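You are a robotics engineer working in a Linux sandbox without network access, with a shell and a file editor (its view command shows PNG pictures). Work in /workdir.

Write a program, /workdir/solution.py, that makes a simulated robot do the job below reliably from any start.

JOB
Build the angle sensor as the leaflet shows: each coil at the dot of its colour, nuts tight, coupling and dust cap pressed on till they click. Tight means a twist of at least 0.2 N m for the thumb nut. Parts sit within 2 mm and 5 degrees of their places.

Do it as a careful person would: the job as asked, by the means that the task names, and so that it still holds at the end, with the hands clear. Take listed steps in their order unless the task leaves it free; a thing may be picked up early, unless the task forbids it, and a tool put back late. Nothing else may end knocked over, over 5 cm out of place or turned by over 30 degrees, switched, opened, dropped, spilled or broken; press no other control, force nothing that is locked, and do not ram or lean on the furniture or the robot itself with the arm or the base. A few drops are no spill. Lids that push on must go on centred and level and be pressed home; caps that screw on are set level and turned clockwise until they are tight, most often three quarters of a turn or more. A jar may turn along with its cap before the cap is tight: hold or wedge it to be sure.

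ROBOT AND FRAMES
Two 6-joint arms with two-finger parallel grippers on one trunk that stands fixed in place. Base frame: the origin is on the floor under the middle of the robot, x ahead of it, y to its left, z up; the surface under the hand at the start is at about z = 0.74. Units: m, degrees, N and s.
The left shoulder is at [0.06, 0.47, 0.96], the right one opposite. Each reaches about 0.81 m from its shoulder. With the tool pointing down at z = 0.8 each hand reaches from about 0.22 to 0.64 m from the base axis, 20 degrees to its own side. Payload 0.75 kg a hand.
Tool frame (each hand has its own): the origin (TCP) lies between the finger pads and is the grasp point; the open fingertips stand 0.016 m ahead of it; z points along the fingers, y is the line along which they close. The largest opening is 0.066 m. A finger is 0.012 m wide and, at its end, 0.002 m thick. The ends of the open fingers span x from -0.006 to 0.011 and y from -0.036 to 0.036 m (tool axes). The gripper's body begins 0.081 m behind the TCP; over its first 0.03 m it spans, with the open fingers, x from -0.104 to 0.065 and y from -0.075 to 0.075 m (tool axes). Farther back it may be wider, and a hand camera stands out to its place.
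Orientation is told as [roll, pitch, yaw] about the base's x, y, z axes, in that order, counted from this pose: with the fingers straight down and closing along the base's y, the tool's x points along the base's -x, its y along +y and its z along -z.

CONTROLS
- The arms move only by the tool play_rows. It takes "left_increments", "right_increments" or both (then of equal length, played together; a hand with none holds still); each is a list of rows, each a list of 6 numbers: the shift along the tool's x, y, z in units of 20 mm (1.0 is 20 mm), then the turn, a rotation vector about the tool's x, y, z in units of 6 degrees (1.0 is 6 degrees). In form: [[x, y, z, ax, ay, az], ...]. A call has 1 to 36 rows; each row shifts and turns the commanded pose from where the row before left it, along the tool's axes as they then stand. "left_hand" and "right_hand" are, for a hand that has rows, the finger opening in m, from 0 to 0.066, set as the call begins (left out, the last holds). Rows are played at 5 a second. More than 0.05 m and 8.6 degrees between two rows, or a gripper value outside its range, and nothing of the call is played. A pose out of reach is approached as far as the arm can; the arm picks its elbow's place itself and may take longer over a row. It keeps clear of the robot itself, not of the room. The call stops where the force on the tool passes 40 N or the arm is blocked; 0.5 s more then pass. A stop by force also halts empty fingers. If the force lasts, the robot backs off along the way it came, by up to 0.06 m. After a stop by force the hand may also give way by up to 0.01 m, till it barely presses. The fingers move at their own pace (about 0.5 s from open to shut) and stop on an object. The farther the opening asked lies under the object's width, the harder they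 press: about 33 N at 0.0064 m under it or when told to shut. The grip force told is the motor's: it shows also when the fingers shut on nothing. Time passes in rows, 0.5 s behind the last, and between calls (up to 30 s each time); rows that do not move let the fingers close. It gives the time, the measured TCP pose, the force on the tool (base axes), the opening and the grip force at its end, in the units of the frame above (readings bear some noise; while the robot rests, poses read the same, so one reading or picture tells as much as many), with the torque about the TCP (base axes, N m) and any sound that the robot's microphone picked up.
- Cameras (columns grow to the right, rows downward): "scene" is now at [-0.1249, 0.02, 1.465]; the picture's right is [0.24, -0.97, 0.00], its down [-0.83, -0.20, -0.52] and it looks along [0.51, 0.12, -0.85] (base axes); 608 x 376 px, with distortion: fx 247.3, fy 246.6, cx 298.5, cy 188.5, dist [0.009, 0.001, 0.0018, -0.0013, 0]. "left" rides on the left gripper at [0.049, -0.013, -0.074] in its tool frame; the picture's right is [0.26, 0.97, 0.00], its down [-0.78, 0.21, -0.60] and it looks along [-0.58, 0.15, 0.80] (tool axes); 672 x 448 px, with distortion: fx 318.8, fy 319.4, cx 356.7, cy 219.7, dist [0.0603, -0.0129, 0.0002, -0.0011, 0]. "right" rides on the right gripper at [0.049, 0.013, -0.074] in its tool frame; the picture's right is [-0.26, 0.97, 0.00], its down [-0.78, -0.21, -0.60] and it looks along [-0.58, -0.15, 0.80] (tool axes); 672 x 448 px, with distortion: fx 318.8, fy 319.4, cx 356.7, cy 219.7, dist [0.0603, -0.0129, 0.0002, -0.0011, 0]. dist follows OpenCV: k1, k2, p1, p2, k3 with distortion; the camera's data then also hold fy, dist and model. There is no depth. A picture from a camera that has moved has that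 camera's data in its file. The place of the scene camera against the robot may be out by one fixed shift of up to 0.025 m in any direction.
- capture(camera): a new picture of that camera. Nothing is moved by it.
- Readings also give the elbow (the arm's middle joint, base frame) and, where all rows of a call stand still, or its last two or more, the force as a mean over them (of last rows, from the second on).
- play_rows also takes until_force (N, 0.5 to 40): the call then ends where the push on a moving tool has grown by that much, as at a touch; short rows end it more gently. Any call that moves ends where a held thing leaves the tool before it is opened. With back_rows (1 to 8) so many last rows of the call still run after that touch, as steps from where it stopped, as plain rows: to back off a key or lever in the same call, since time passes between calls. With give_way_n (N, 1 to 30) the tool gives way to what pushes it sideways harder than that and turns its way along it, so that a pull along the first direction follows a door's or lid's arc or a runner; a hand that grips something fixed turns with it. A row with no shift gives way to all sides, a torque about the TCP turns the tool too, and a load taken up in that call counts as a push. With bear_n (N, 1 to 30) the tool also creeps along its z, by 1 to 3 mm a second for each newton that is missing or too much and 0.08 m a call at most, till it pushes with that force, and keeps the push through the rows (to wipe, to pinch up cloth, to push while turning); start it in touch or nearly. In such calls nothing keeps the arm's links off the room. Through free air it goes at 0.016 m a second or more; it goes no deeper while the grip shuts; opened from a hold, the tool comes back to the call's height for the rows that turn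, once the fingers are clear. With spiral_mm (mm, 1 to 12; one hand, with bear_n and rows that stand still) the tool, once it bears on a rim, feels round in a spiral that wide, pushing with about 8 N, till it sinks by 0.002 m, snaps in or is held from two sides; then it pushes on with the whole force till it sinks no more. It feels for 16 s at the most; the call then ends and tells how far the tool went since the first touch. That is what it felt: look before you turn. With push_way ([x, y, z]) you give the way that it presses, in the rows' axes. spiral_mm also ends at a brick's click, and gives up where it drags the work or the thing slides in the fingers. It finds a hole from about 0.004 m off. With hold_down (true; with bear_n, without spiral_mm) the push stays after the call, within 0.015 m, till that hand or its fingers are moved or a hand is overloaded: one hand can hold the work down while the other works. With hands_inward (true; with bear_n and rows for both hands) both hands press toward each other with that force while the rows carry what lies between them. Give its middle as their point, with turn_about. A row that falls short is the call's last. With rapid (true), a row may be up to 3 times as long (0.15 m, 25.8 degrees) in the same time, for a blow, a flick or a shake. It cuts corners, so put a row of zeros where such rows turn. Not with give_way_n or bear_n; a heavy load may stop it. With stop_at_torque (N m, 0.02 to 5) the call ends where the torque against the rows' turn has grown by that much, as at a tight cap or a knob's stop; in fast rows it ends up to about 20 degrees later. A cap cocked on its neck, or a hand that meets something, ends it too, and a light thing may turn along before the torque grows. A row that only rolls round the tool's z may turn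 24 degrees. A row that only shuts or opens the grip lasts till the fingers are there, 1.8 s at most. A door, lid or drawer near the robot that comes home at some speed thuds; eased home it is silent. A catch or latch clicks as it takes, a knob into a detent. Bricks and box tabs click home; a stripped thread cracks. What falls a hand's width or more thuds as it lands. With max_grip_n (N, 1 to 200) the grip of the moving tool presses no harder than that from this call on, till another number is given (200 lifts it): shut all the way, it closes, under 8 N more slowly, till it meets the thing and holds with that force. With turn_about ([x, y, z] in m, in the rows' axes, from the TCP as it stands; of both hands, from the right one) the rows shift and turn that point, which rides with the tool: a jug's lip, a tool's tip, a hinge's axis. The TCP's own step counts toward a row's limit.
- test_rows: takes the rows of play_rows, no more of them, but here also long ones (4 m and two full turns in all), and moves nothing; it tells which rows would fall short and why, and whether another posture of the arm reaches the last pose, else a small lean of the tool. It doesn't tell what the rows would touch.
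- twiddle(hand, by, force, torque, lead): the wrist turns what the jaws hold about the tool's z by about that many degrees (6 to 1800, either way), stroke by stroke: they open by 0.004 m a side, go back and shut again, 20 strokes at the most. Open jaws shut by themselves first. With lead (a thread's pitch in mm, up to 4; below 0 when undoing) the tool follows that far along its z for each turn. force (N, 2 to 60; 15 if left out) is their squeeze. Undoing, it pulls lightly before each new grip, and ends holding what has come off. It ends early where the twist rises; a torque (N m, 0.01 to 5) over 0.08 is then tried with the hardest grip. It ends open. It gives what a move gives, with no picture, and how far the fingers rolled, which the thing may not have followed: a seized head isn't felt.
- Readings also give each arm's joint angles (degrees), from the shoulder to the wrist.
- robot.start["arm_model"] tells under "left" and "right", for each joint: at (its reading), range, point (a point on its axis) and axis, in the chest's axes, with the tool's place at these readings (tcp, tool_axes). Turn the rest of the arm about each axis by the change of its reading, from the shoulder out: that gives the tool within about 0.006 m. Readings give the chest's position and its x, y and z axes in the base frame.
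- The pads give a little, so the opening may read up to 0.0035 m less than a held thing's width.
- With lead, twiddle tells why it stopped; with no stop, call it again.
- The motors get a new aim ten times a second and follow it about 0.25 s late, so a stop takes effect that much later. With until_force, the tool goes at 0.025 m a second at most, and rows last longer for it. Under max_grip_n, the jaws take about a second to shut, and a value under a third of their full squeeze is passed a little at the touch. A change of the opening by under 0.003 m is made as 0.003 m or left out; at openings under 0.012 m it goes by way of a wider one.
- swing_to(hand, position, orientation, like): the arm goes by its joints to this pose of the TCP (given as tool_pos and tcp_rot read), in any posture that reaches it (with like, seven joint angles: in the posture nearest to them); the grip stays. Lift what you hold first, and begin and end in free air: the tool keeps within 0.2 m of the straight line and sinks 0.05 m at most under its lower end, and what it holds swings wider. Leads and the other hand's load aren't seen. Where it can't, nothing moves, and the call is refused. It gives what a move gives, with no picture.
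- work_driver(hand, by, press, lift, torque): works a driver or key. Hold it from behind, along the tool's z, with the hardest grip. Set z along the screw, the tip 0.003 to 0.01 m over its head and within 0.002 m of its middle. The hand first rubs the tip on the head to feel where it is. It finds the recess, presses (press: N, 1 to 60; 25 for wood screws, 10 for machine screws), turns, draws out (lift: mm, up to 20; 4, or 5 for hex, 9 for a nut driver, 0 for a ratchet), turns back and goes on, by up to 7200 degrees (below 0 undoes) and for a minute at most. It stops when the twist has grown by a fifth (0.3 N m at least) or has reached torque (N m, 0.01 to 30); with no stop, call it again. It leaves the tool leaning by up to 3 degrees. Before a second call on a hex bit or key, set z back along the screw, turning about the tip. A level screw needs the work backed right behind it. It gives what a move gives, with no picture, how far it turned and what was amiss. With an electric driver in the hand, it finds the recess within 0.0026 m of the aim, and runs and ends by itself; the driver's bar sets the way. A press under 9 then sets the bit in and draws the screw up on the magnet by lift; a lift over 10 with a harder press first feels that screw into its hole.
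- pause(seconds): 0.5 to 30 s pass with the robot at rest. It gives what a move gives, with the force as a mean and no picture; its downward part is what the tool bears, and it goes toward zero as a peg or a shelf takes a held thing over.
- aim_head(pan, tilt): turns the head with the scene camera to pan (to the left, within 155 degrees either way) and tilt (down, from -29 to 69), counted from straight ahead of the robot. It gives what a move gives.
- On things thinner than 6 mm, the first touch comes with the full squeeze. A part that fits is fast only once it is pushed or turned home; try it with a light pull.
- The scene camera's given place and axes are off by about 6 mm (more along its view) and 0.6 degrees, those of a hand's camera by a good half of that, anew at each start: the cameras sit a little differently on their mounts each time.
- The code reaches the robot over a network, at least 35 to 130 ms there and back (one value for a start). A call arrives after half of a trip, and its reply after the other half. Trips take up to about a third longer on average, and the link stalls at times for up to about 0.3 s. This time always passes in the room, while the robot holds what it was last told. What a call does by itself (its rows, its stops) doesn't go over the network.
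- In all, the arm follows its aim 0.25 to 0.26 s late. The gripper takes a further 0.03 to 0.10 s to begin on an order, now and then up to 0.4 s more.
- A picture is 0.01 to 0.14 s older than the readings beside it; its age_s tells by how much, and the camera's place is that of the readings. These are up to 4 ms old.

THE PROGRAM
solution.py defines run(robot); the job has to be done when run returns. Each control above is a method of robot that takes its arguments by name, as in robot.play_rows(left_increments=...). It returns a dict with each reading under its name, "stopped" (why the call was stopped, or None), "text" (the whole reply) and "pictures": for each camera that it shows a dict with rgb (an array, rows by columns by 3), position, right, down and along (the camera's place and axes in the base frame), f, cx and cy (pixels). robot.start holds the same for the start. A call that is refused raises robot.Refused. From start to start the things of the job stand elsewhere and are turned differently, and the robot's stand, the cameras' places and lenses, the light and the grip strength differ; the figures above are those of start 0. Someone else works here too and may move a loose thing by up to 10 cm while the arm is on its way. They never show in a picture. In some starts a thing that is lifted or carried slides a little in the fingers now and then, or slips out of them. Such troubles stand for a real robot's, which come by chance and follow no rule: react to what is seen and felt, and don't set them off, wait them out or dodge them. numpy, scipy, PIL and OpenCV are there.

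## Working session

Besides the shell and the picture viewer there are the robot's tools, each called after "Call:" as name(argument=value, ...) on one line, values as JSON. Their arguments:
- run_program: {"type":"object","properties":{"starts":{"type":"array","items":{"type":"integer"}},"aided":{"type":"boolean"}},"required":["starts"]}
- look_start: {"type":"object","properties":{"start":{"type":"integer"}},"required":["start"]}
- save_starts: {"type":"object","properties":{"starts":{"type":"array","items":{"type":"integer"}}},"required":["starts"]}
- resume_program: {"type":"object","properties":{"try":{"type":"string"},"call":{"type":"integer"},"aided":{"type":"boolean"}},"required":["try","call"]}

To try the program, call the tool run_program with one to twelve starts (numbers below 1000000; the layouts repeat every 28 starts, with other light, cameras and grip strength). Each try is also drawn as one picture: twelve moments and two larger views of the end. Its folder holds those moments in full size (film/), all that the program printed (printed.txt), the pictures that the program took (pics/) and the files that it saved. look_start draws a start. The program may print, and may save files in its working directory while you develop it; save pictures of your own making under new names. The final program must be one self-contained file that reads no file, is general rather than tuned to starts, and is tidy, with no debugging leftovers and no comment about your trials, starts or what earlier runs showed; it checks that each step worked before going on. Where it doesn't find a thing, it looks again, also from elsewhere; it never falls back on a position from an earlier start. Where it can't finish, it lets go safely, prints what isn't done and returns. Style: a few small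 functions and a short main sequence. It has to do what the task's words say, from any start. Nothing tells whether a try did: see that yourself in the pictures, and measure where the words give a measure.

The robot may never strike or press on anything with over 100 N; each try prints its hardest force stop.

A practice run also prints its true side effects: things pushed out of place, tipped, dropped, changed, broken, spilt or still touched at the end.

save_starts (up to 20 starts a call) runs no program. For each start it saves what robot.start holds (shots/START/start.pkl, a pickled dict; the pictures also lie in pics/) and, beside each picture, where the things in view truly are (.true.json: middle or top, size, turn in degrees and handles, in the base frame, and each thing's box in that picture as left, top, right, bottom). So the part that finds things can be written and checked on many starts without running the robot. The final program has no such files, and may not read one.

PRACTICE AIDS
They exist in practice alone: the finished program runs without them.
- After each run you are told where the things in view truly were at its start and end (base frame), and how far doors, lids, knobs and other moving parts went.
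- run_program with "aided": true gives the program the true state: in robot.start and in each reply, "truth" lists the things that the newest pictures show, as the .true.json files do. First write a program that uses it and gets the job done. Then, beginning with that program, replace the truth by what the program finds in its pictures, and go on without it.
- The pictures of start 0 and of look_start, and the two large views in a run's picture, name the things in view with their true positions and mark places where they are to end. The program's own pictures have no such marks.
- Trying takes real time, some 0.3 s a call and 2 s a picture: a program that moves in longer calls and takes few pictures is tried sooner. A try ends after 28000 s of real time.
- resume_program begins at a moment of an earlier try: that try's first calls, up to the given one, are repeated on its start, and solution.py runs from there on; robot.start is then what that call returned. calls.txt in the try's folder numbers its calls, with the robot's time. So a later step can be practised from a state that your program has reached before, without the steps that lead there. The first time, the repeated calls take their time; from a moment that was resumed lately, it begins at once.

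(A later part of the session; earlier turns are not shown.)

```bash
cd /workdir && ls && wc -l src/*.py && cat mk.sh && cat src/i_build.py
```

```text
both.sh
cams7.pkl
cams7b.pkl
dev.py
ed.py
exp
final.py
final_v1.py
lint.py
mk.sh
mont.py
nt.sh
pics
pm.py
runs
shots
show.py
sm.sh
solution.py
src
src_old1
src_old2
src_old3
src_old4
src_old5
start0
sub.py
t1.py
t10.py
t11.py
t12.py
t13.py
t14.py
t15.py
t16.py
t17.py
t18.py
t19.py
t2.py
t20.py
t21.py
t22.py
t23.py
t24.py
t25.py
t26.py
t27.py
t3.py
t30.py
t31.py
t32.py
t33.py
t34.py
t35.py
t36.py
t4.py
t40.py
t41.py
t42.py
t43.py
t44.py
t45.py
t46.py
t47.py
t48.py
t49.py
t5.py
t50.py
t51.py
t52.py
t53.py
t54.py
t55.py
t56.py
t57.py
t58.py
t59.py
t6.py
t60.py
t61.py
t62.py
t63.py
t64.py
t65.py
t66.py
t67.py
t68.py
t69.py
t7.py
t70.py
t71.py
t72.py
t73.py
t8.py
t9.py
v
    90 src/a_geom.py
   261 src/b_vis.py
   240 src/c_arm.py
    73 src/d_models.py
   292 src/e_bench.py
   233 src/f_survey.py
   243 src/g_plan.py
   235 src/h_hand.py
   506 src/i_build.py
  2173 total
#!/bin/bash
cd /workdir; cat src/*.py exp/lib.py $(for f in "$@"; do echo exp/$f.py; done) > solution.py; python -c "import ast;ast.parse(open('solution.py').read())"


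# ---------------------------------------------------------------- fitting parts to the sensor

GOLDEN_ANGLE = 137.5


class Seat:
    """A part's place in the sensor (mm). The part meets what guides it at gate above that place, and the
    fingers can take it down to short above it. begin gets it onto its guide and finish gets it home."""

    def __init__(self, kind, at, height, gate, begin, finish, short=0.0):
        self.kind, self.pose, self.gate, self.short = kind, pose(np.r_[at, height] * MM), gate * MM, short * MM
        self.begin, self.finish = begin, finish
        self.holes = np.array([hole + (0,) for hole in (RODS if kind.keyed else [(0, 0)])]) * MM


def search_offset(count):
    """The next point of a widening spiral, along and across the line of sight; depth is seen less well."""
    return np.array(polar(0.6 * MM * np.sqrt(max(count - 2, 0)), GOLDEN_ANGLE * count)) * [1.5, 0.9]


def sensor_in(bench, view, others):
    """The sensor's pose as this picture has it, which takes out what the calibration leaves.
    The bench follows where the sensor has plainly shifted on its fixture."""
    fit = fit_shape([view], bench.sensor, bench.base, spread_of(0.8, 0.15), others, reaches=(4, 3, 2, 1.5))
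    if fit.score < 0.5:
        wider = search_shape(view, bench.sensor, bench.base, spread_of([1.5, 1.5, 1], 0.3), others, reach=12)
        fit = wider if wider.score > fit.score + 0.05 else fit
    if fit.score < 0.36 and fit.count > 250:
        turned = [search_shape(view, bench.sensor, bench.base @ pose(axes=rot_z(yaw * DEG)), spread_of([4, 4, 0.7], [0.3, 0.3, 3]),
                               others, 22, 3, (8, 6, 4, 3, 2, 2, 1.5)) for yaw in range(-16, 17, 4)]
        fit = max([fit] + [other for other in turned if other.score > fit.score + 0.12], key=lambda f: f.score)
    log("sensor", view, None, fit=fit)
    note_fit("sensor", fit, bench.base, fit.pose)
    shift = step_between(bench.base, fit.pose) * [1, 1, 0, 0, 0, 1]
    if fit.score > 0.4 and fit.count > 250 and np.linalg.norm(shift * [1, 1, 0, 0, 0, 0.06]) > 1.7 * MM:
        note("!! BASE MOVED")
        bench.base = nudged(bench.base, 0.85 * shift)
    return fit.pose if fit.score > 0.3 else bench.base


def shaft_tip(bench):
    return carry(bench.shaft.pose, SHAFT.height * UP)


def look_down(bench, arm, target, steepness):
    """A picture of a point on the sensor from well above it; steepness is the sine of the sight line's slope."""
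    tools = viewpoints(bench, arm, target, (0.16, 0.2), margin=0.02)
    if len(tools):
        slopes = unit((tools @ arm.mount)[:, :3, 3] - target)[:, 2]
        bench.travel(arm, tools[np.argmin(abs(slopes - steepness))], opening=OPEN)
    return arm.look()


def sight_shaft(bench, arm):
    """Looks from above how the shaft leans in its one bearing."""
    view = look_down(bench, arm, bench.base[:3, 3] + 0.05 * UP, 1.0)
    base = sensor_in(bench, view, [(SHAFT.shape, bench.shaft.pose)])
    upright = base @ pose(MM * UP)
    leans = [(0, 0)] + [polar(lean * DEG, heading) for lean in (3.5, 6.5) for heading in range(0, 360, 30)]
    fits = [fit_shape([view], SHAFT.shape, upright, spread_of([0.7, 0.7, 1], [5, 5, 0.1]), [(bench.sensor, base)],
                      start=nudged(upright, np.r_[0, 0, 0, lean, 0])) for lean in leans]
    best = max(fits, key=lambda fit: fit.score)
    log("lean", view, arm, fit=best, kind=SHAFT.name)
    note_fit("lean", best, upright, best.pose)
    bench.shaft.pose = bench.base @ inv(base) @ best.pose


class Fitting:
    """A held part on its way into its seat."""

    def __init__(self, bench, grip, seat):
        self.bench, self.grip, self.arm, self.seat = bench, grip, grip.arm, seat
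        self.headroom = bench.headroom(bench.base @ seat.pose)
        turns, costs = turns_about(bench, grip, lifted(bench.base @ seat.pose, seat.short), self.headroom)
        if costs.min() > 2 * AWKWARD:
            raise Mishap("the %s sits too far askew in the fingers" % seat.kind.name)
        index, self.span = easy_span(costs) if seat.kind is NUT else (costs.argmin(), None)
        self.place = lifted(inv(bench.base) @ turns[index], -seat.short)
        self.home, self.holes = bench.base @ self.place @ grip.hold, grip.on_tool(seat.holes)
        self.sight, self.arm.heard = None, ""

    def aim(self):
        """Looks at the part and the sensor together and sets home, the tool's pose with the part in its seat."""
        view = self.grip.look(self.bench.things())
        base = sensor_in(self.bench, view, [(self.grip.part.shape, self.grip.part.pose)])
        self.home, self.holes = base @ self.place @ self.grip.hold, self.grip.on_tool(self.seat.holes)
        self.sight = unit((self.home[:3, 3] - view.camera[:3, 3]) * [1, 1, 0])
        note_truth(self.bench, self.grip, base)
        if self.arm.room(self.home) < -2 * DEG:
            raise Mishap("the %s has turned too far in the fingers" % self.seat.kind.name)

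    def come_over(self, aside=np.zeros(3)):
        self.bench.travel(self.arm, shifted(self.home, aside + self.headroom * UP))

    def miss(self):
        """From the holes' places in the seat to where they are now."""
        return carry(self.arm.tool, self.holes) - carry(self.home, self.holes)

    def height(self):
        return self.miss()[:, 2].mean()

    def hover(self, height, aside=np.zeros(3)):
        """Rises or sinks to this height over the seat, aims afresh, and comes to rest there."""
        self.arm.goal = self.arm.joints
        self.arm.go(shifted(self.home, aside + (height + 2 * MM) * UP), 6 * MM)
        self.aim()
        self.arm.go(shifted(self.home, aside + height * UP), 3 * MM)
        self.arm.settle(shifted(self.home, aside + height * UP), self.holes, 1.2 * MM, 1.5 * MM, 3)

    def peck(self, height, offset, rise=5 * MM * UP, force=5, wiggle=1.3 * MM):
        """Sets the part down at this height, shifted and turned by offset, and rubs it round a little.
        Returns how it is shifted and turned in the end."""
        arm, centre = self.arm, carry(self.home, self.holes).mean(0)

        def at(step):
            return pose(centre + np.r_[step[:2], height], rot_z(step[2])) @ pose(-centre) @ self.home

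        def bearing_on(tool, share=1.0):
            light = min(force, 5) / 2
            return arm.leaning(arm.pressing(tool, self.holes.mean(0), share * (force - light)), share * light * MM)

        touch, twist = at(offset), DEG * self.seat.kind.keyed
        path = [shifted(touch, rise)] * 2 + [shifted(touch, rise * [1, 1, 0.5]), touch, bearing_on(touch, 0.5), bearing_on(touch)]
        rubs = [bearing_on(at(offset + np.r_[polar(wiggle, a), twist * np.sin(1.5 * a * DEG)])) for a in range(0, 451, 90) if wiggle]
        arm.goal = arm.joints
        arm.follow(path + rubs + path[-1:])
        return np.r_[self.miss().mean(0)[:2], turn_of(arm.tool[:3, :3] @ self.home[:3, :3].T)[2] * self.seat.kind.keyed]

    def feel_in(self, gate, depth=2.5 * MM, aside=np.zeros(3), force=5, fresh=True):
        """Pecks at the guide's mouth in a widening pattern till the part sinks in by depth."""
        trim = np.zeros(3)
        for count in range(30):
            if count % 6 == 0 and (count or fresh):
                self.hover(gate + 5 * MM, aside)
                trim /= 2
            along, across = search_offset(count)
            wanted = along * self.sight + across * np.cross(UP, self.sight)
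            wanted[2] = 0.15 * DEG * np.sqrt(count) * np.sin(2.0 * count) * self.seat.kind.keyed
            got = self.peck(gate, wanted + trim, 5 * MM * UP + aside, force)
            note_peck(self, count, got, gate)
            if self.height() < gate - depth:
                centre = carry(self.home, self.holes).mean(0)
                self.home = pose(centre + np.r_[got[:2], 0], rot_z(got[2])) @ pose(-centre) @ self.home
                return
            trim = np.clip(trim + 0.4 * (wanted - got), -3 * np.array([MM, MM, DEG]), 3 * np.array([MM, MM, DEG]))
        raise Mishap("the %s does not go in" % self.seat.kind.name)

    def lower(self):
        """Takes the part down along its guide, shaking it where it sticks."""
        arm = self.arm
        for attempt in range(6):
            before, arm.goal = self.height(), arm.joints
            end = lifted(self.home, max(before - 0.012, 0) if attempt or before < 0.02 else before / 2 - 0.005)
            path = line_between(arm.tool, end, 3 * MM) + [arm.leaning(end, 3 * MM)]
            if attempt:
                path = [shifted(tool, np.r_[polar(1.2 * MM, 90 * k), 0]) for k, tool in enumerate(path + path[-1:] * 3)] + path[-1:]
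            arm.follow(path)
            note("lower", self.miss().mean(0) / MM)
            if self.height() < 1.5 * MM or attempt and self.height() > before - 0.7 * MM:
                break

    def bear_down(self, force):
        note("bear", force, self.miss()[0] / MM, self.arm.heard)
        return self.arm.follow([self.arm.pressing(lifted(self.home, self.height()), self.holes[0], force)] * 3)

    def clicked(self):
        return "snap" in self.arm.heard or "click" in self.arm.heard

    def on_guide(self):
        """Whether the picture shows the part upright and in line with its seat."""
        self.aim()
        off = inv(self.home @ inv(self.grip.hold)) @ self.grip.part.pose
        return off[2, 2] > np.cos(9 * DEG) and np.linalg.norm(off[:2, 3]) < 4 * MM


def press_from_above(fitting, point, opening):
    """Presses on the part with the fingertips, harder and harder, till they have sunk to this point."""
    bench, seat = fitting.bench, fitting.seat
    ways = {arm: pressing_pose(bench, arm, fitting.grip.part, point, (opening, OPEN)) for arm in bench.arms}
    arm = fitting.arm = min(ways, key=lambda a: ways[a][0] + (a is not fitting.arm))
    (_, tool, tip), over, height = ways[arm], seat.gate + 4 * MM, seat.short
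    bench.make_way(arm)
    bench.travel(arm, lifted(tool, over + 0.015), opening=opening)
    arm.go(lifted(tool, over))
    arm.settle(lifted(tool, over), [tip], 0.8 * MM, 2 * MM)
    arm.move(lifted(tool, height), 2 * MM)
    for force in (4, 8, 12, 16, 20, 24, 28, 32, 35):
        before, height = height, (carry(arm.tool, tip) - point)[2]
        note("press", force, (carry(arm.tool, tip) - point) / MM, arm.heard, arm.name[0], ways[arm][0], int(np.arccos(-tool[2, 2]) / DEG))
        if force > 20 and before - 0.3 * MM < height < 0.5 * MM:
            break
        end = arm.pressing(lifted(tool, height), tip, force)
        stuck = 20 <= force <= 28 and height > max(before - 0.5 * MM, MM) and seat.kind is BEARING
        rubs = [shifted(end, np.r_[polar(1.5 * MM, a), 0]) for a in range(0, 451, 90) if stuck]
        if arm.follow(line_between(tool_pose(arm.side, arm.goal), end, 3 * MM) + rubs + [end] * bool(rubs)):
            break
    arm.goal = arm.joints
    arm.move(lifted(tool, over))
    arm.go(backed(tool, 0.05))


def shows_seated(fitting, view):
    """Whether the picture shows the part in its seat; either way, its pose becomes what the picture shows."""
    bench, part, seat, shape = fitting.bench, fitting.grip.part, fitting.seat, fitting.seat.kind.shape
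    base = sensor_in(bench, view, [(shape, part.pose)])
    others, home = [(bench.sensor, base)], base @ seat.pose
    lean = 5 if part.kind is SHAFT else 0.5
    slant = 11 if seat.finish is in_seat and not part.kind.keyed or seat.begin is click_on and fitting.clicked() else 4.25
    tilts = [np.r_[0, 0, 0, polar(tilt * DEG, heading), 0] for tilt, heading in [(0, 0)] + [(5, a) for a in range(0, 360, 60)]]
    seated = max((fit_shape([view], shape, home, spread_of([0.5, 0.5, 0.3], [lean, lean, 0.3]), others, (4, 3, 2, 1.5), nudged(home, tilt))
                  for tilt in tilts[:1 if lean < 1 else None]), key=lambda fit: fit.score)
    starts = [nudged(home, tilt) for tilt in tilts] + [lifted(home, z) for z in np.arange(0.004, seat.gate + 0.002, 0.004)] + [part.pose]
    free = max((fit_shape([view], shape, start, spread_of([0.7, 0.7, 3], [5, 5, 0.5]), others, (5, 3, 2, 1.5)) for start in starts),
               key=lambda fit: fit.score * min(1, fit.count / (0.6 * seated.count + 1)))
    log("seated", view, fitting.arm, fit=seated, free=tuple(free), kind=part.kind.name)
    note_seated(bench, part, seated, free, home)
    good = [fit for fit in (seated, free) if fit.score > max(0.4 * part.kind.clarity, 0.9 * free.score) and fit.count > 25
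            and -3 * MM < fit.pose[2, 3] - home[2, 3] < 1.5 * MM and fit.pose[2, 2] > np.cos(slant * DEG)]
    part.pose = bench.base @ inv(base) @ (good + [free])[0].pose
    return bool(good)


def in_seat(fitting):
    """Lets the part go and looks whether it sits in its seat; one that should have slid home gets a second look from elsewhere."""
    bench, arm, seat = fitting.bench, fitting.arm, fitting.seat
    release(bench)
    arm.grip(OPEN)
    middle = carry(bench.base @ seat.pose, seat.kind.shape.middle)
    return shows_seated(fitting, arm.look()) or seat.finish is in_seat and shows_seated(fitting, look_down(bench, arm, middle, 0.8))


def slide_on(fitting):
    """Takes down a part that slides freely once it has found its guide."""
    seat, gate, aside = fitting.seat, fitting.seat.gate, np.zeros(3)
    if seat.kind.keyed:
        aside = pass_over_shaft(fitting)
    else:
        fitting.come_over()
    for _ in range(4):
        fitting.feel_in(gate, aside=aside)
        fitting.lower()
        if fitting.height() > seat.gate - 4.5 * MM:
            gate = fitting.height()
        elif fitting.on_guide():
            return
    raise Mishap("the %s does not slide on" % seat.kind.name)


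def pass_over_shaft(fitting):
    """Takes the middle hole over the leaning shaft; returns how far aside the part must keep above its gate."""
    bench, arm = fitting.bench, fitting.arm
    lean = shaft_tip(bench) - carry(bench.base, fitting.seat.pose[:3, 3])
    tip, aside = lean[2] - fitting.seat.kind.shape.tubes[0, 2], lean * [1, 1, 0]
    fitting.come_over(aside)
    fitting.hover(lean[2] + 5 * MM, aside)
    if tip - 13 * MM > fitting.seat.gate + 5 * MM:
        arm.go(shifted(fitting.home, 0.8 * aside + (tip - 14 * MM) * UP), 3 * MM)
        return np.zeros(3)
    arm.go(shifted(fitting.home, 0.8 * aside + (fitting.seat.gate + 7 * MM) * UP), 3 * MM)
    return 0.45 * aside


def set_into_base(fitting):
    """Feels the rim of the first bearing's seat and starts the bearing in it."""
    fitting.come_over()
    fitting.hover(fitting.seat.gate + 5 * MM)
    fitting.peck(fitting.seat.gate, np.r_[4.5 * MM * fitting.home[:2, 1], 0], wiggle=0)
    note("rim", fitting.height() / MM)
    fitting.feel_in(fitting.height(), 1.0 * MM, fresh=False)


def set_over_shaft(fitting):
    """Takes the second bearing over the shaft's tip and shoulder and starts it in the hub."""
    lean = shaft_tip(fitting.bench) - carry(fitting.bench.base, fitting.seat.pose[:3, 3])
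    fitting.come_over(lean * [1, 1, 0])
    fitting.home = shifted(fitting.home, lean * [1, 1, 0])
    fitting.feel_in(lean[2], aside=lean * [1, 1, 0])
    fitting.arm.goal = fitting.arm.joints
    fitting.arm.move(lifted(fitting.home, 0.018), 3 * MM)
    fitting.aim()
    for force in (5, 8, 12, 16, 16, 20, 20, 24):
        fitting.peck(min(fitting.height(), 0.013), np.zeros(3), 2 * MM * UP, force)
        note("shoulder", force, fitting.miss()[0] / MM)
        if fitting.height() < 0.009:
            break


def click_on(fitting):
    """Sets a part on its plug and bears down on it till it clicks."""
    fitting.come_over()
    for gate in fitting.seat.gate - np.arange(3) * MM:
        fitting.feel_in(gate, 2 * MM, force=9)
        fitting.bear_down(10)
        if fitting.height() < gate - 3.2 * MM:
            break
    for force in (15, 20, 24, 28):
        if fitting.clicked() or fitting.bear_down(force):
            break


def press_home(fitting):
    """Presses a part that sits on its guide till it is seen in its seat; if it is cocked, first on its high edge."""
    bench, part, kind = fitting.bench, fitting.grip.part, fitting.seat.kind
    pressed = fitting.clicked()
    for _ in range(6):
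        if in_seat(fitting) and pressed:
            return True
        top = carry(bench.base @ fitting.seat.pose, kind.height * UP)
        if pressed and np.linalg.norm(part.middle[:2] - top[:2]) > 5 * MM:
            break
        if part.pose[2, 2] < np.cos(4.25 * DEG) and pressed:
            press_from_above(fitting, top - 0.4 * kind.width * unit(part.pose[:3, 2] * [1, 1, 0]), 0.0)
        press_from_above(fitting, top, max(kind.width - 0.012, 0.012))
        pressed = True
    return False


# ---------------------------------------------------------------- the thumb nuts

PITCH, TURN = 1 * MM, 2 * np.pi
TIGHT = 0.2


def easy_span(costs):
    """The index of the easiest turn at which to start a nut, and the clockwise angles between which the hand can swing from there."""
    index = np.argmin(np.max([np.roll(costs, k) for k in range(16)], 0) + costs)
    easy = np.roll(costs, -index) < costs[index] + 2
    back, on = (len(list(itertools.takewhile(bool, way))) for way in (easy[1:26], easy[:-36:-1]))
    return index, np.array([-back, max(on, 10)]) * TURN / len(costs)


def sweep(fitting, start, end, height, offset=np.zeros(2), pace=7.5 * DEG):
    """The tool's poses as it goes round the nut; angles count clockwise from home."""
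    centre = carry(fitting.home, fitting.holes[0])
    return [pose(centre + np.r_[offset, height], rot_z(-angle)) @ pose(-centre) @ fitting.home
            for angle in np.linspace(start, end, int(abs(end - start) / pace) + 2)]


def start_thread(fitting):
    """Sets the nut on its rod and turns it till a light pull no longer lifts it."""
    arm, gate, arc = fitting.arm, fitting.seat.gate, fitting.span[1]
    note("arc", fitting.span / DEG)
    fitting.come_over()
    for count in range(10):
        fitting.hover(gate + 5 * MM)
        along, across = search_offset(count and 2 * count + 2)
        wanted, trim = along * fitting.sight + across * np.cross(UP, fitting.sight), np.zeros(3)
        for _ in range(4):
            got = fitting.peck(gate, wanted + trim, force=3, wiggle=0)
            note_peck(fitting, count, got, gate)
            if np.linalg.norm(got - wanted) < 0.5 * MM:
                break
            trim += 0.6 * np.clip(wanted - got, -3 * MM, 3 * MM)
        if fitting.height() < gate - 4 * MM:
            continue
        arm.follow([arm.pressing(tool, fitting.holes[0], 4) for tool in sweep(fitting, 0, arc, fitting.height(), (wanted + trim)[:2])])
        note_stroke(fitting, arc, False)
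        if not arm.comes_free():
            return
        arm.glide(sweep(fitting, arc, 0, gate + 7 * MM))
    raise Mishap("the nut does not take the thread")


def regrip(fitting, height, pace):
    """Lets the nut go, goes back to the start of the stroke and takes it again."""
    arm, middle = fitting.arm, fitting.span.mean()
    angle = wrap(-yaw_of(arm.tool @ inv(fitting.home)) - middle) + middle
    path = sweep(fitting, angle, fitting.span[0], height, pace=pace)
    arm.glide(path[:1] + path, opening=NUT.width + 2 * SLACK, rapid=True)
    note("  back", fitting.miss()[0] / MM, nut_truth(fitting))
    arm.settle(path[-1], fitting.holes, 1.8 * MM, 2.5 * MM)
    arm.grip(0)
    if abs(arm.width + MM - NUT.width) > 3 * MM:
        raise Mishap("the nut came off its rod")
    fitting.bench.hold(fitting.grip)


def tighten(fitting):
    """Runs the nut down stroke by stroke, at last in small steps, till the wrist feels that it is tight."""
    arm, thread = fitting.arm, TURN * fitting.seat.gate / PITCH
    pace = 22 * DEG / (1 + 1.5 * np.hypot(*fitting.home[:2, 2]))
    turned, twists = fitting.span[1], []
    arm.grip(NUT.width + 2 * SLACK)
    while turned < thread + 2.5 * TURN:
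        angle, height = fitting.span[0], max(thread - turned, 0) * PITCH / TURN - 2 * MM
        regrip(fitting, height, pace)
        while angle < fitting.span[1]:
            end = min(angle + max(thread - turned, 12 * DEG), fitting.span[1])
            arm.follow(sweep(fitting, angle, end, height, pace=pace)[1:], rapid=True)
            angle, turned, twists = end, turned + end - angle, twists + [arm.twist]
            note_stroke(fitting, turned, False)
            if np.sort(twists)[-2:].mean() > np.percentile(twists, 25) + 1.55 * TIGHT:
                return in_seat(fitting) or turned > thread - TURN
    return in_seat(fitting) and max(twists) > np.percentile(twists, 25) + TIGHT


# ---------------------------------------------------------------- the job

def seats(bench):
    """The seats in the leaflet's order; within a step, the hardest to reach comes first."""
    def far_first(step):
        def distance(seat):
            return min(np.linalg.norm(carry(bench.base, seat.pose[:3, 3]) - shoulder(arm.side)) for arm in bench.arms)
        return sorted(step, key=distance, reverse=True)

    coils = [COILS[max(COILS, key=lambda colour: votes[colour])] for votes in bench.dots]
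    return [Seat(BEARING, (0, 0), 0, 5.8, set_into_base, press_home, short=4.5),
            *far_first(Seat(kind, at, 0, 25, slide_on, in_seat) for kind, at in zip(coils, CORES)),
            Seat(SHAFT, (0, 0), 1, 9, slide_on, in_seat),
            *far_first(Seat(SPACER, at, 0, 57.4, slide_on, in_seat) for at in RODS),
            Seat(BOARD, (0, 0), 38, 19.4, slide_on, in_seat),
            Seat(PLATE, (0, 0), 40, 17.4, slide_on, in_seat),
            Seat(BEARING, (0, 0), 56, 10, set_over_shaft, press_home, short=4.5),
            *far_first(Seat(NUT, at, 52, 5.4, start_thread, tighten) for at in RODS),
            Seat(CAP, CONNECTOR, 54, 10, click_on, press_home),
            Seat(COUPLING, (0, 0), 70, 10, click_on, press_home)]


def add_to_sensor(bench, part, seat):
    bench.parts.remove(part)
    bench.fitted.append(seat.kind)
    if seat.kind is SHAFT:
        bench.shaft = part
        return
    bench.sensor = bench.sensor.joined(part.shape, seat.pose[:3, 3])
    if seat.begin is set_over_shaft:
        bench.sensor, bench.shaft = bench.sensor.joined(SHAFT.shape, MM * UP), None


def fit(bench, grip, seat):
    """Gets a part that is in the hand, or already fast on its guide, into its seat; tells whether it is."""
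    fitting = Fitting(bench, grip, seat)
    try:
        if bench.grip:
            seat.begin(fitting)
        else:
            bench.travel(grip.arm, backed(fitting.home, 0.05))
    except Slip:
        if np.linalg.norm(fitting.miss().mean(0)) > seat.gate + (0.012 if seat.finish is in_seat else -2 * MM):
            raise
    return seat.finish(fitting)


def install(bench, seat):
    """Fetches and fits one part; tells whether it sits in its seat."""
    def goal(part):
        place = lifted(bench.base @ seat.pose, seat.short)
        return Station(bench, part, place, bench.headroom(place), 5, 60 * DEG * (seat.kind is NUT))

    if bench.shaft and seat.kind in (BOARD, PLATE, BEARING):
        sight_shaft(bench, min(bench.arms, key=lambda arm: np.linalg.norm(arm.tool[:3, 3] - bench.base[:3, 3])))
    grip = fetch(bench, seat.kind, goal)
    if not fit(bench, grip, seat):
        print("The %s is not in its seat yet." % seat.kind.name)
        return False
    add_to_sensor(bench, grip.part, seat)
    return True


def look_round(bench):
    """Finds the base and the parts; tells whether both hands have seen the base."""
    head_view = find_base(bench)
    if any(sum(sighting[0] is arm for sighting in bench.sightings) < 3 for arm in bench.arms):
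        return False
    first_search(bench, head_view)
    return True


def clear_hands(bench):
    """Puts down what is still held and takes both hands aside."""
    if bench.grip:
        recover(bench)
    for arm in bench.arms if bench.sightings else ():
        bench.park(arm)
    return True


def persist(bench, step, *details, tries=8):
    """Tries a step till it works, getting the hands clear after each mishap; tells whether it did."""
    trouble = False
    for _ in range(tries):
        try:
            if trouble:
                recover(bench)
            trouble = False
            if step(bench, *details):
                return True
        except (Mishap, bench.robot.Refused, ValueError) as mishap:
            note_trace()
            print("Trying again:", mishap)
            trouble = True
    return False


def run(robot):
    bench = Bench(robot)
    if persist(bench, look_round, tries=3):
        to_do = seats(bench)
        while to_do and persist(bench, install, to_do[0]):
            to_do.pop(0)
        print("Not fitted: " + ", ".join(seat.kind.name for seat in to_do) if to_do else "The angle sensor is built.")
    else:
        print("Nothing is fitted: the sensor's base was not found.")
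    persist(bench, clear_hands, tries=3)
```

```bash
cd /workdir && cat src/g_plan.py src/h_hand.py
```

```text
# ---------------------------------------------------------------- choosing grasps

TILTS = np.r_[-165:-60:15, -60:60:5, 60:181:15] * DEG
HEADINGS = np.arange(0, 360, 7.5) * DEG
SLACK, LIFT = 4 * MM, 0.05
REGRASP, AWKWARD = 2.5, 12.0
ANCHORS = [(0.28, 0), (0.38, 0)] + [(x, way * y) for way in (1, -1) for x, y in ((0.33, 0.14), (0.33, 0.33), (0.47, 0.25))]
Move = namedtuple("Move", "part arm hold place")


def backed(tools, distance):
    """The tool drawn back half along its fingers and half upward."""
    out = np.array(tools)
    out[..., :3, 3] += distance * unit(UP - out[..., :3, 2])
    return out


def lifted(tools, height):
    out = np.array(tools)
    out[..., 2, 3] += height
    return out


@functools.cache
def holds(kind):
    """Tool poses in the part's frame, by tilt and heading, and which of them keep the hand off the rest of the part."""
    tilt, heading = (g.ravel() for g in np.meshgrid(TILTS, HEADINGS, indexing="ij"))
    axes = tool_axes(heading, tilt)
    lean = np.clip(tilt / (40 * DEG), -1, 1) * (abs(tilt) < 61 * DEG) * (not kind.long)
    pinch = np.c_[4 + 2 * lean, 0 * lean, 12.8 - 0.5 * abs(lean)] * MM
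    tools = stack(kind.grip - (axes @ pinch[..., None])[..., 0], axes).reshape(len(TILTS), -1, 4, 4)
    cloud = gripper_points(1, kind.width + 2 * SLACK)
    return tools, np.array([kind.shape.gap(carry(tool, cloud)).min() > MM for tool in tools[:, 0]])


def gap_cost(gap):
    return np.exp(np.minimum((2 - gap / MM) / 1.5, 6))


def reach_costs(arm, tools, lift, weight):
    """How awkward tool poses are for the joints, and how far they lean."""
    costs = np.full(tools.shape[:-2], np.inf)
    steep = tools[..., 2, 2] < -0.49
    if steep.any():
        some = tools[steep]
        room = np.min([arm.room(way) for way in (lifted(some, -2 * MM), backed(some, 0.05), lifted(some, lift))], 0)
        lean, strain = 1 + some[:, 2, 2], 1.5 * np.exp(-abs(room) / (2.5 * DEG)) + 5 * (room < 0)
        costs[steep] = np.where(room > -DEG, strain + weight * lean * (1 + 3 * lean), np.inf)
    return costs


def gape(kind):
    """The opening with which the hand looks at a part before it takes it; a large one would be hidden by the fingers."""
    return OPEN if kind.keyed or kind.long else kind.width + 2 * SLACK


def crowding(bench, arm, part, tools, lift):
    """How near the open hand comes to other things in these poses, on its way there and lifted from there."""
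    near, wide = (gripper_points(arm.side, opening) for opening in (part.kind.width + 2 * SLACK, gape(part.kind)))
    ways = [(tools, near), (backed(tools, 0.02), near[::2]), (backed(tools, 0.05), wide[::3]),
            (lifted(tools, lift / 2), near[::3]), (lifted(tools, lift), near[::5])]
    return gap_cost(np.min([bench.clearance(way, cloud, [part], 0.01) for way, cloud in ways], 0))


def hand_costs(bench, arm, part, tools, lift):
    costs = reach_costs(arm, tools, lift, 2)
    good = np.isfinite(costs)
    if good.any():
        costs[good] += crowding(bench, arm, part, tools[good], lift)
    return costs


class Station:
    """A pose in which a part is taken up or put down, and what each hold of each arm costs there.
    At first only the table is allowed for. The hand must be able to swing round the part by arc."""

    def __init__(self, bench, part, place, lift=LIFT, weight=2, arc=0.0):
        options, free = holds(part.kind)
        self.part, self.place, self.lift, self.arc, self.tools = part, place, lift, arc, place @ options
        self.reach = np.array([reach_costs(arm, self.tools, lift, weight) for arm in bench.arms])
        self.reach[:, ~free] = np.inf
        good = np.isfinite(self.reach).any(0)
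        cloud = gripper_points(1, part.kind.width + 2 * SLACK)
        self.costs, self.checked = self.reach.copy(), [False, False]
        self.costs[:, good] += gap_cost((self.tools[good, 2, :3] @ cloud.T).min(1, initial=1) + self.tools[good, 2, 3] - TABLE)
        self.sum_up()

    def check(self, bench, index):
        good = self.costs[index] < AWKWARD
        if good.any():
            self.costs[index][good] = self.reach[index][good] + crowding(bench, bench.arms[index], self.part, self.tools[good], self.lift)
        self.checked[index] = True
        self.sum_up()

    def sum_up(self):
        """A round part can be put down with any heading, so that only the tilt of a hold counts for it."""
        costs = maximum_filter1d(np.where(self.costs < AWKWARD, self.costs, 1e3), 1 + int(self.arc / HEADINGS[1]), mode="wrap")
        costs = costs + 0.3 * (TILTS < 0)[:, None]
        self.summary = (costs if self.part.kind.keyed else costs.min(2, keepdims=True)).astype(np.float32)


def hardship(bench, part, place):
    """What the easiest hold costs that takes the part up from this pose."""
    station = Station(bench, part, place)
    for index in range(len(bench.arms)):
        station.check(bench, index)
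    return station.summary.min()


def shut_in(bench, part):
    """Whether the part lies where the finished sensor would leave the hands little room to take it."""
    if part.middle[0] < bench.base[0, 3]:
        return False
    later = copy.copy(bench)
    later.sensor = bench.sensor.joined(PLATE.shape, 40 * MM * UP).joined(SHAFT.shape, MM * UP)
    return hardship(later, part, part.pose) > 3


def stances(part):
    """The poses that the part may be taken to have."""
    over = part.pose @ pose([0, 0, part.kind.height], rot_y(np.pi))
    return [place for place in [part.pose] + [over] * part.kind.flips if place[2, 2] > -0.5 or not part.kind.flips]


def elbow_room(bench, part):
    """For each cell of the chart, how far the mat round it is bare but for this part."""
    free = bench.bare & bench.top
    for other in bench.parts:
        if other is not part:
            free &= ~footprint(other, 0.004)
    return cv2.distanceTransform(free.astype(np.uint8), cv2.DIST_L2, 5) * CHART.pitch


def free_spots(bench, part):
    """Places on the bare mat with room for the part and the fingers."""
    room = elbow_room(bench, part)
    spots = []
    for anchor in ANCHORS:
        merit = np.minimum(room, part.shape.size + 0.025) - 0.12 * np.linalg.norm(CHART.xy - anchor, axis=-1)
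        cell = np.unravel_index(np.where(room > part.shape.size + 0.004, merit, -1).argmax(), room.shape)
        if room[cell] > part.shape.size + 0.004 and all(np.linalg.norm(CHART.xy[cell] - spot) > 0.03 for spot in spots):
            spots.append(CHART.xy[cell])
    return spots


def rests(bench, part, lying):
    """Poses in which the part can be set down on the mat: upright, and on its side if asked for."""
    kind, yaws = part.kind, np.arange(0, 360, 30) * DEG
    ways = [pose(axes=rot_z(yaw)) for yaw in (yaws if kind.keyed else yaws[:1])]
    if lying and not kind.keyed:
        ways += [pose(kind.lying * UP, rot_z(yaw) @ rot_y(np.pi / 2)) @ pose(-kind.shape.middle) for yaw in yaws]
    return [shifted(way, np.r_[spot, TABLE]) for spot in free_spots(bench, part) for way in ways]


def easiest_route(bench, goal, starts, between, regrasp):
    """The cost of the easiest way from any start to the goal, and its first move."""
    stations = [goal] + starts + between
    while True:
        costs = np.array([station.summary.ravel() for station in stations])
        links = np.array([(costs + row).min(1) for row in costs]) + regrasp
        links[1:1 + len(starts)] = 1e4
        total, onward = dijkstra(links, indices=0, return_predecessors=True)
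        path = [1 + np.argmin(total[1:1 + len(starts)])]
        if total[path[0]] > 500:
            return np.inf, None
        while path[-1]:
            path.append(onward[path[-1]])
        legs = [(stations[a], stations[b], np.unravel_index((costs[a] + costs[b]).argmin(), goal.summary.shape))
                for a, b in zip(path, path[1:])]
        unchecked = [(station, way[0]) for a, b, way in legs for station in (a, b) if not station.checked[way[0]]]
        if not unchecked:
            break
        unchecked[0][0].check(bench, unchecked[0][1])
    start, end, (arm, tilt, heading) = legs[0]
    if not start.part.kind.keyed:
        heading = start.costs[arm, tilt].argmin()
    note("route", start.part.kind.name, len(legs), bench.arms[arm].name, total[path[0]] - regrasp, TILTS[tilt] / DEG, start.costs[arm, tilt, heading], end.summary[arm, tilt].min())
    return total[path[0]] - regrasp, (start, arm, inv(start.place) @ start.tools[tilt, heading], None if end is goal else end.place)


def plan(bench, parts, goal, regrasp):
    """The next move that brings one of these parts nearer the goal; its place is None if it leads to the goal."""
    starts = [Station(bench, part, place, bench.headroom(part.pose)) for part in parts for place in stances(part)]
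    cost, first = easiest_route(bench, goal, starts, [], regrasp)
    if cost > regrasp + 1:
        lying = any(start.place[2, 2] < 0.7 for start in starts)
        between = [Station(bench, parts[0], place) for place in rests(bench, parts[0], lying)]
        cost, first = easiest_route(bench, goal, starts, between, regrasp)
    if first is None:
        return None
    start, arm, hold, place = first
    start.part.pose = start.place
    return Move(start.part, bench.arms[arm], hold, place)


def turns_about(bench, grip, place, lift):
    """The place turned about the part's axis in even steps, and what it costs to bring the held part to each."""
    yaws = np.arange(0, 360, 360 if grip.part.kind.keyed else 4) * DEG
    places = np.array([place @ pose(axes=rot_z(yaw)) for yaw in yaws])
    return places, hand_costs(bench, grip.arm, grip.part, places @ grip.hold, lift)


def pressing_pose(bench, arm, part, point, openings, weight=5):
    """The cost of the squarest way to set the fingertips on a point, the tool's pose and the spot that touches.
    The hand has the first opening there and the second when it is drawn back."""
    tilt, heading = (g.ravel() for g in np.meshgrid(np.arange(-50, 51, 5) * DEG, HEADINGS))
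    axes, tips = tool_axes(heading, tilt), (np.outer(np.sign(tilt), [5, 0, 0]) + [4, 0, 15.6]) * MM
    tools = stack(point - (axes @ tips[..., None])[..., 0], axes)
    costs = reach_costs(arm, tools, 0.03, weight) + 0.05 * np.linalg.norm(axes - arm.tool[:3, :3], axis=(1, 2))
    good = np.isfinite(costs)
    if good.any():
        near, wide = (gripper_points(arm.side, opening) for opening in openings)
        ways = [(tools[good], near), (lifted(tools[good], 0.01), near[::2]), (backed(tools[good], 0.05), wide[::3])]
        costs[good] += gap_cost(np.min([bench.clearance(way, cloud, [part], 0.01) for way, cloud in ways], 0) - MM)
    best = costs.argmin()
    return costs[best], tools[best], tips[best]


def drag_steps(bench, arm, part, tool, tip, step):
    """The tool's poses, for as long as there is room, as its tip draws the part on step by step and it swings to keep clear."""
    room = elbow_room(bench, part)
    rim = np.array([polar(part.kind.patch, a) + (0,) for a in range(0, 360, 10)])
    for middle in part.middle + np.outer(range(1, 19), step):
        axes = np.array([rot_z(swerve * DEG) @ tool[:3, :3] @ rot_y(tilt * DEG) for swerve in (0, -4, 4) for tilt in (0, -2, 2)])
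        tools = stack(carry(tool, tip) + step - axes @ tip, axes)
        costs = reach_costs(arm, tools, 0.03, 0.5) + gap_cost(bench.clearance(tools, gripper_points(arm.side, 0.0), [part], 0.01))
        if costs.min() > 2.5 or room[CHART.cells(middle)] < part.kind.patch / 2 or bench.gap(middle + rim, [part], 0.01) < 3 * MM:
            return
        tool = tools[costs.argmin()]
        yield tool


def drag_way(bench, arm, part, tool, tip):
    """The tool's poses that best drag the part over the mat by its tip, and how hard the part is to take from there."""
    ways = [(None, np.inf)]
    for heading in range(0, 360, 12):
        step = np.r_[polar(4 * MM, heading), 0]
        tools = list(drag_steps(bench, arm, part, tool, tip, step))
        ways += [(tools[:count], hardship(bench, part, shifted(part.pose, count * step)) + 0.01 * count)
                 for count in (4, 8, 12, 17) if count < len(tools)]
    return min(ways, key=lambda way: way[1])


# ---------------------------------------------------------------- taking parts up and setting them down

class Grip:
    """A part in a hand; hold is the tool's pose in the part's frame."""

    def __init__(self, arm, part, hold):
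        self.arm, self.part, self.hold = arm, part, hold

    def on_tool(self, points):
        return carry(inv(self.hold), points)

    def look(self, others=()):
        """Sees how the part truly sits; it swivels most easily about the line between the fingers."""
        view = self.arm.look()
        tool, kind = view.camera @ inv(self.arm.mount), self.part.kind
        guess = tool @ inv(self.hold)
        pivot = carry(guess, kind.grip)
        spread = spread_of([2, 0.6, 2], [1.5, 6, 2], tool[:3, :3], guess[:3, 3] - pivot)
        best = Fit(guess, 0.0, 0, None)
        for swivel in (0, 12, -12, 25, -25, 45, -45):
            start = pose(pivot, turn(tool[:3, 1] * swivel * DEG)) @ pose(-pivot) @ guess
            fit = search_shape(view, kind.shape, start, spread, others, reach=18, reaches=(8, 6, 4, 3, 2, 2, 1.5))
            best = fit if fit.score > best.score + 0.05 * (swivel != 0) else best
            if best.score > 0.6 * kind.clarity:
                break
        log("held", view, self.arm, fit=best, kind=kind.name)
        note_fit("held", best, inv(self.hold), inv(tool) @ best.pose)
        if best.score < 0.3:
            raise Mishap("the %s does not show between the fingers" % kind.name)
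        self.hold, self.part.pose = inv(best.pose) @ tool, best.pose
        return view


def close_look(bench, view, part):
    """The pose of a loose part as a near picture shows it, or None if it is not there."""
    kind, others = part.kind, bench.things([part])
    lever = part.pose[:3, 3] - part.middle
    place = search_shape(view, kind.shape, part.pose, spread_of([3, 3, 2], [4, 4, 5], lever=lever), others, 16, 3, (6, 4, 3, 2, 2, 1.5)).pose
    score = agreement([view], kind, place, others)
    if score < SURE:
        floor = TABLE if not on_fixture(bench, part.middle) else kind.shape.lowest(part.pose)
        score, place = max((score + 0.05, place), recognise([view], kind, part.middle[:2], floor, others), key=lambda f: f[0])
    log("loose", view, None, fit=Fit(place, score, 0, None), kind=kind.name)
    note_fit("loose", Fit(place, score, 0, None), part.pose, place)
    if score < 0.4:
        return None
    if place[2, 2] > np.cos(3 * DEG) and abs(place[2, 3] - TABLE) < 2.5 * MM:
        upright = pose(np.r_[place[:2, 3], TABLE], rot_z(yaw_of(place)))
        place = fit_shape([view], kind.shape, upright, spread_of([2, 2, 0.2], [0.3, 0.3, 3]), others, (4, 3, 2, 1.5)).pose
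    return place


def approach(bench, move, opening):
    """Brings the hand near the part and looks at it; tells whether it lies as was thought."""
    part, arm = move.part, move.arm
    bench.make_way(arm)
    bench.travel(arm, backed(part.pose @ move.hold, 0.05), opening=opening)
    place = close_look(bench, arm.look(), part)
    if place is None:
        bench.parts.remove(part)
        bench.doubted.append((part.kind, part.middle))
        search(bench, part.middle)
        return False
    change = step_between(part.pose @ move.hold, place @ move.hold)
    part.pose = place
    return np.linalg.norm(change[:3]) < 5 * MM and np.linalg.norm(change[3:]) < 7 * DEG


def drag(arm, part, tip, way):
    """Hooks the shut fingertips into the part's bore and, if they sink in, draws it along this way of the tool."""
    tool, *way = (shifted(stop, part.middle + MM * UP - carry(way[0], tip)) for stop in way)
    arm.go(lifted(tool, 0.012))
    arm.settle(lifted(tool, 0.012), [tip], 1.2 * MM, 2 * MM)
    arm.follow([lifted(tool, 6 * MM), tool, arm.leaning(tool, 3 * MM)])
    note("hooked", (carry(arm.tool, tip) - part.middle) / MM)
    if carry(arm.tool, tip)[2] < part.middle[2] + part.kind.height / 2:
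        arm.follow([arm.leaning(stop, 3 * MM) for stop in way])
        note("dragged", (carry(arm.tool, tip) - part.middle) / MM)
        part.pose = shifted(part.pose, (carry(arm.tool, tip) - part.middle) * [1, 1, 0])
    arm.goal = arm.joints
    arm.go(lifted(arm.tool, 0.04), 6 * MM)


def drag_out(bench, part):
    """Drags a bearing that is hard to take to where that is easier."""
    for _ in range(2):
        flat = part in bench.parts and abs(part.pose[2, 2]) > 0.98 and not on_fixture(bench, part.middle)
        now = hardship(bench, part, stances(part)[0]) if flat else 0
        if now < 2.5:
            return
        poses = {arm: pressing_pose(bench, arm, part, part.middle + MM * UP, (0.0, 0.0), 0.5) for arm in bench.arms}
        arm = min(poses, key=lambda a: poses[a][0])
        cost, tool, tip = poses[arm]
        way, then = drag_way(bench, arm, part, tool, tip) if cost < 6 else (None, np.inf)
        note("drag", float(now), cost, arm.name, way is not None and (carry(way[-1], tip) - part.middle) / MM, float(then), int(np.arccos(-tool[2, 2]) / DEG))
        if then > now - 0.7:
            return
        if approach(bench, Move(part, arm, inv(part.pose) @ tool, None), 0.0):
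            drag(arm, part, tip, [tool, *way])


def mark_obstacle(bench, arm, clear_of):
    """Notes that something stands under the fingertips."""
    for way in (1, -1):
        tip = carry(arm.tool, [0.004, way * (arm.width / 2 + 0.002), 0.015])
        cells = (np.linalg.norm(CHART.xy - tip[:2], axis=-1) < 0.005) & ~footprint(clear_of, 0.001)
        bench.relief[cells] = np.maximum(bench.relief[cells], tip[2])


def close_on(bench, move):
    """Lowers the open fingers round the part and shuts them."""
    part, arm, kind = move.part, move.arm, move.part.kind
    tool, pinch = part.pose @ move.hold, carry(inv(move.hold), [kind.grip])

    def miss():
        return np.linalg.norm(carry(arm.tool, pinch) - carry(tool, pinch))

    arm.go(backed(tool, 0.02), opening=kind.width + 2 * SLACK, max_grip_n=60)
    arm.settle(backed(tool, 0.02), pinch, 1.2 * MM, 2 * MM)
    blocked = arm.move(tool, 5 * MM) or miss() > 6.5 * MM
    if not blocked:
        arm.learn()
        arm.settle(tool, pinch, 1.2 * MM, 1.0 * MM, 3)
    if blocked or miss() > 3.5 * MM:
        mark_obstacle(bench, arm, part)
        raise Mishap("something is in the way of the fingers")
    arm.grip(0)
    note("gripped", arm.width / MM, (carry(arm.tool, pinch) - carry(tool, pinch))[0] / MM, "q3", arm.joints[2] / DEG)
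    if abs(arm.width + MM - kind.width) > 3 * MM:
        arm.grip(kind.width + 2 * SLACK)
        raise Mishap("the fingers did not close on the " + kind.name)
    held = inv(arm.tool) @ part.pose
    return Grip(arm, part, inv(shifted(held, carry(held, kind.grip) * [0, -1, 0])))


def take(bench, move):
    """Picks the part up and looks how it sits between the fingers; one that sits fast on the sensor is left there."""
    part, arm = move.part, move.arm
    grip = close_on(bench, move)
    bench.hold(grip)
    if on_fixture(bench, part.middle) and not arm.comes_free():
        release(bench)
    else:
        arm.go(lifted(part.pose @ move.hold, bench.headroom(part.pose)))
        grip.look()
    return grip


def release(bench):
    """Opens the hand without disturbing what it holds, and backs off."""
    if bench.grip:
        arm, part, here = bench.grip.arm, bench.grip.part, bench.grip.arm.tool
        part.pose = here @ inv(bench.grip.hold)
        arm.relax()
        arm.grip(part.kind.width + 2 * SLACK)
        bench.grip = None
        bench.parts.append(part)
        arm.go(backed(here, 0.05))


def set_down(bench, grip, places):
    """Puts the held part on the mat, in the first of these poses that is easy, or else in the easiest."""
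    arm, best = grip.arm, (AWKWARD, None)
    for place in places:
        turns, costs = turns_about(bench, grip, place, LIFT)
        best = min(best, (costs.min(), turns[costs.argmin()]), key=lambda option: option[0])
        if best[0] < 3:
            break
    place = best[1]
    if place is None:
        raise Mishap("there is no place to put the %s down" % grip.part.kind.name)
    bench.travel(arm, lifted(place @ grip.hold, LIFT))
    with contextlib.suppress(Mishap):
        grip.look()
    tool, middle = place @ grip.hold, grip.on_tool([grip.part.shape.middle])
    arm.go(lifted(tool, 6 * MM))
    arm.settle(lifted(tool, 6 * MM), middle, 2 * MM, 1 * MM)
    arm.follow([lifted(tool, 3 * MM), tool, arm.leaning(tool, 1.5 * MM), arm.leaning(tool, 2.5 * MM)])
    release(bench)
    grip.part.pose = place


def choose(bench, kind, goal, regrasp):
    """The next move for a part of this kind: one that is astray on the sensor comes first, then one it would shut in."""
    parts = [part for part in bench.parts if part.kind is kind]
    parts = [part for part in parts if on_fixture(bench, part.middle)] or parts
    for group in ([part for part in parts if len(parts) > 1 and shut_in(bench, part)], parts):
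        move = group and plan(bench, group, goal(Part(kind, np.eye(4))), regrasp)
        if move:
            return move
    return None


def fetch(bench, kind, goal):
    """Gets a part of this kind into a hand with a hold that suits the goal, regrasping on the mat as needed.
    A bearing that already sticks in its seat is not lifted, as the sensor would come along."""
    regrasp, searches = REGRASP, 0
    for part in [part for part in bench.parts if part.kind is kind is BEARING]:
        drag_out(bench, part)
    for _ in range(12):
        move = choose(bench, kind, goal, regrasp)
        if move is None:
            if searches == 2:
                break
            bench.parts = [part for part in bench.parts if part.kind is not kind]
            search(bench)
            searches += 1
        elif approach(bench, move, gape(kind)):
            if kind is BEARING and np.linalg.norm(move.part.middle[:2] - bench.base[:2, 3]) < 3 * MM:
                return Grip(move.arm, move.part, move.hold)
            grip = take(bench, move)
            if move.place is None or not bench.grip:
                return grip
            set_down(bench, grip, itertools.chain([move.place], rests(bench, move.part, move.place[2, 2] < 0.7)))
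            regrasp += 0.5
    raise Mishap("no %s was found that can be taken" % kind.name)


def recover(bench):
    """Gets the hands clear after a mishap; what is still held is put aside and what fell is looked for."""
    grip, spot = bench.grip, bench.grip and bench.grip.arm.tool[:3, 3]
    if grip and on_fixture(bench, spot) and not grip.arm.comes_free():
        return release(bench)
    for arm in bench.arms:
        if arm.tool[2, 3] < BASE_TOP + 0.13:
            arm.relax()
            rising = [lifted(arm.tool, height) for height in np.arange(0.01, BASE_TOP + 0.14 - arm.tool[2, 3], 0.01)]
            arm.glide([tool for tool in rising if arm.room(tool) > -2 * DEG] or [arm.tool])
    if grip and grip.arm.width > 0.3 * grip.part.kind.width:
        set_down(bench, grip, rests(bench, grip.part, True))
    elif grip:
        bench.grip = None
        search(bench, spot)
```

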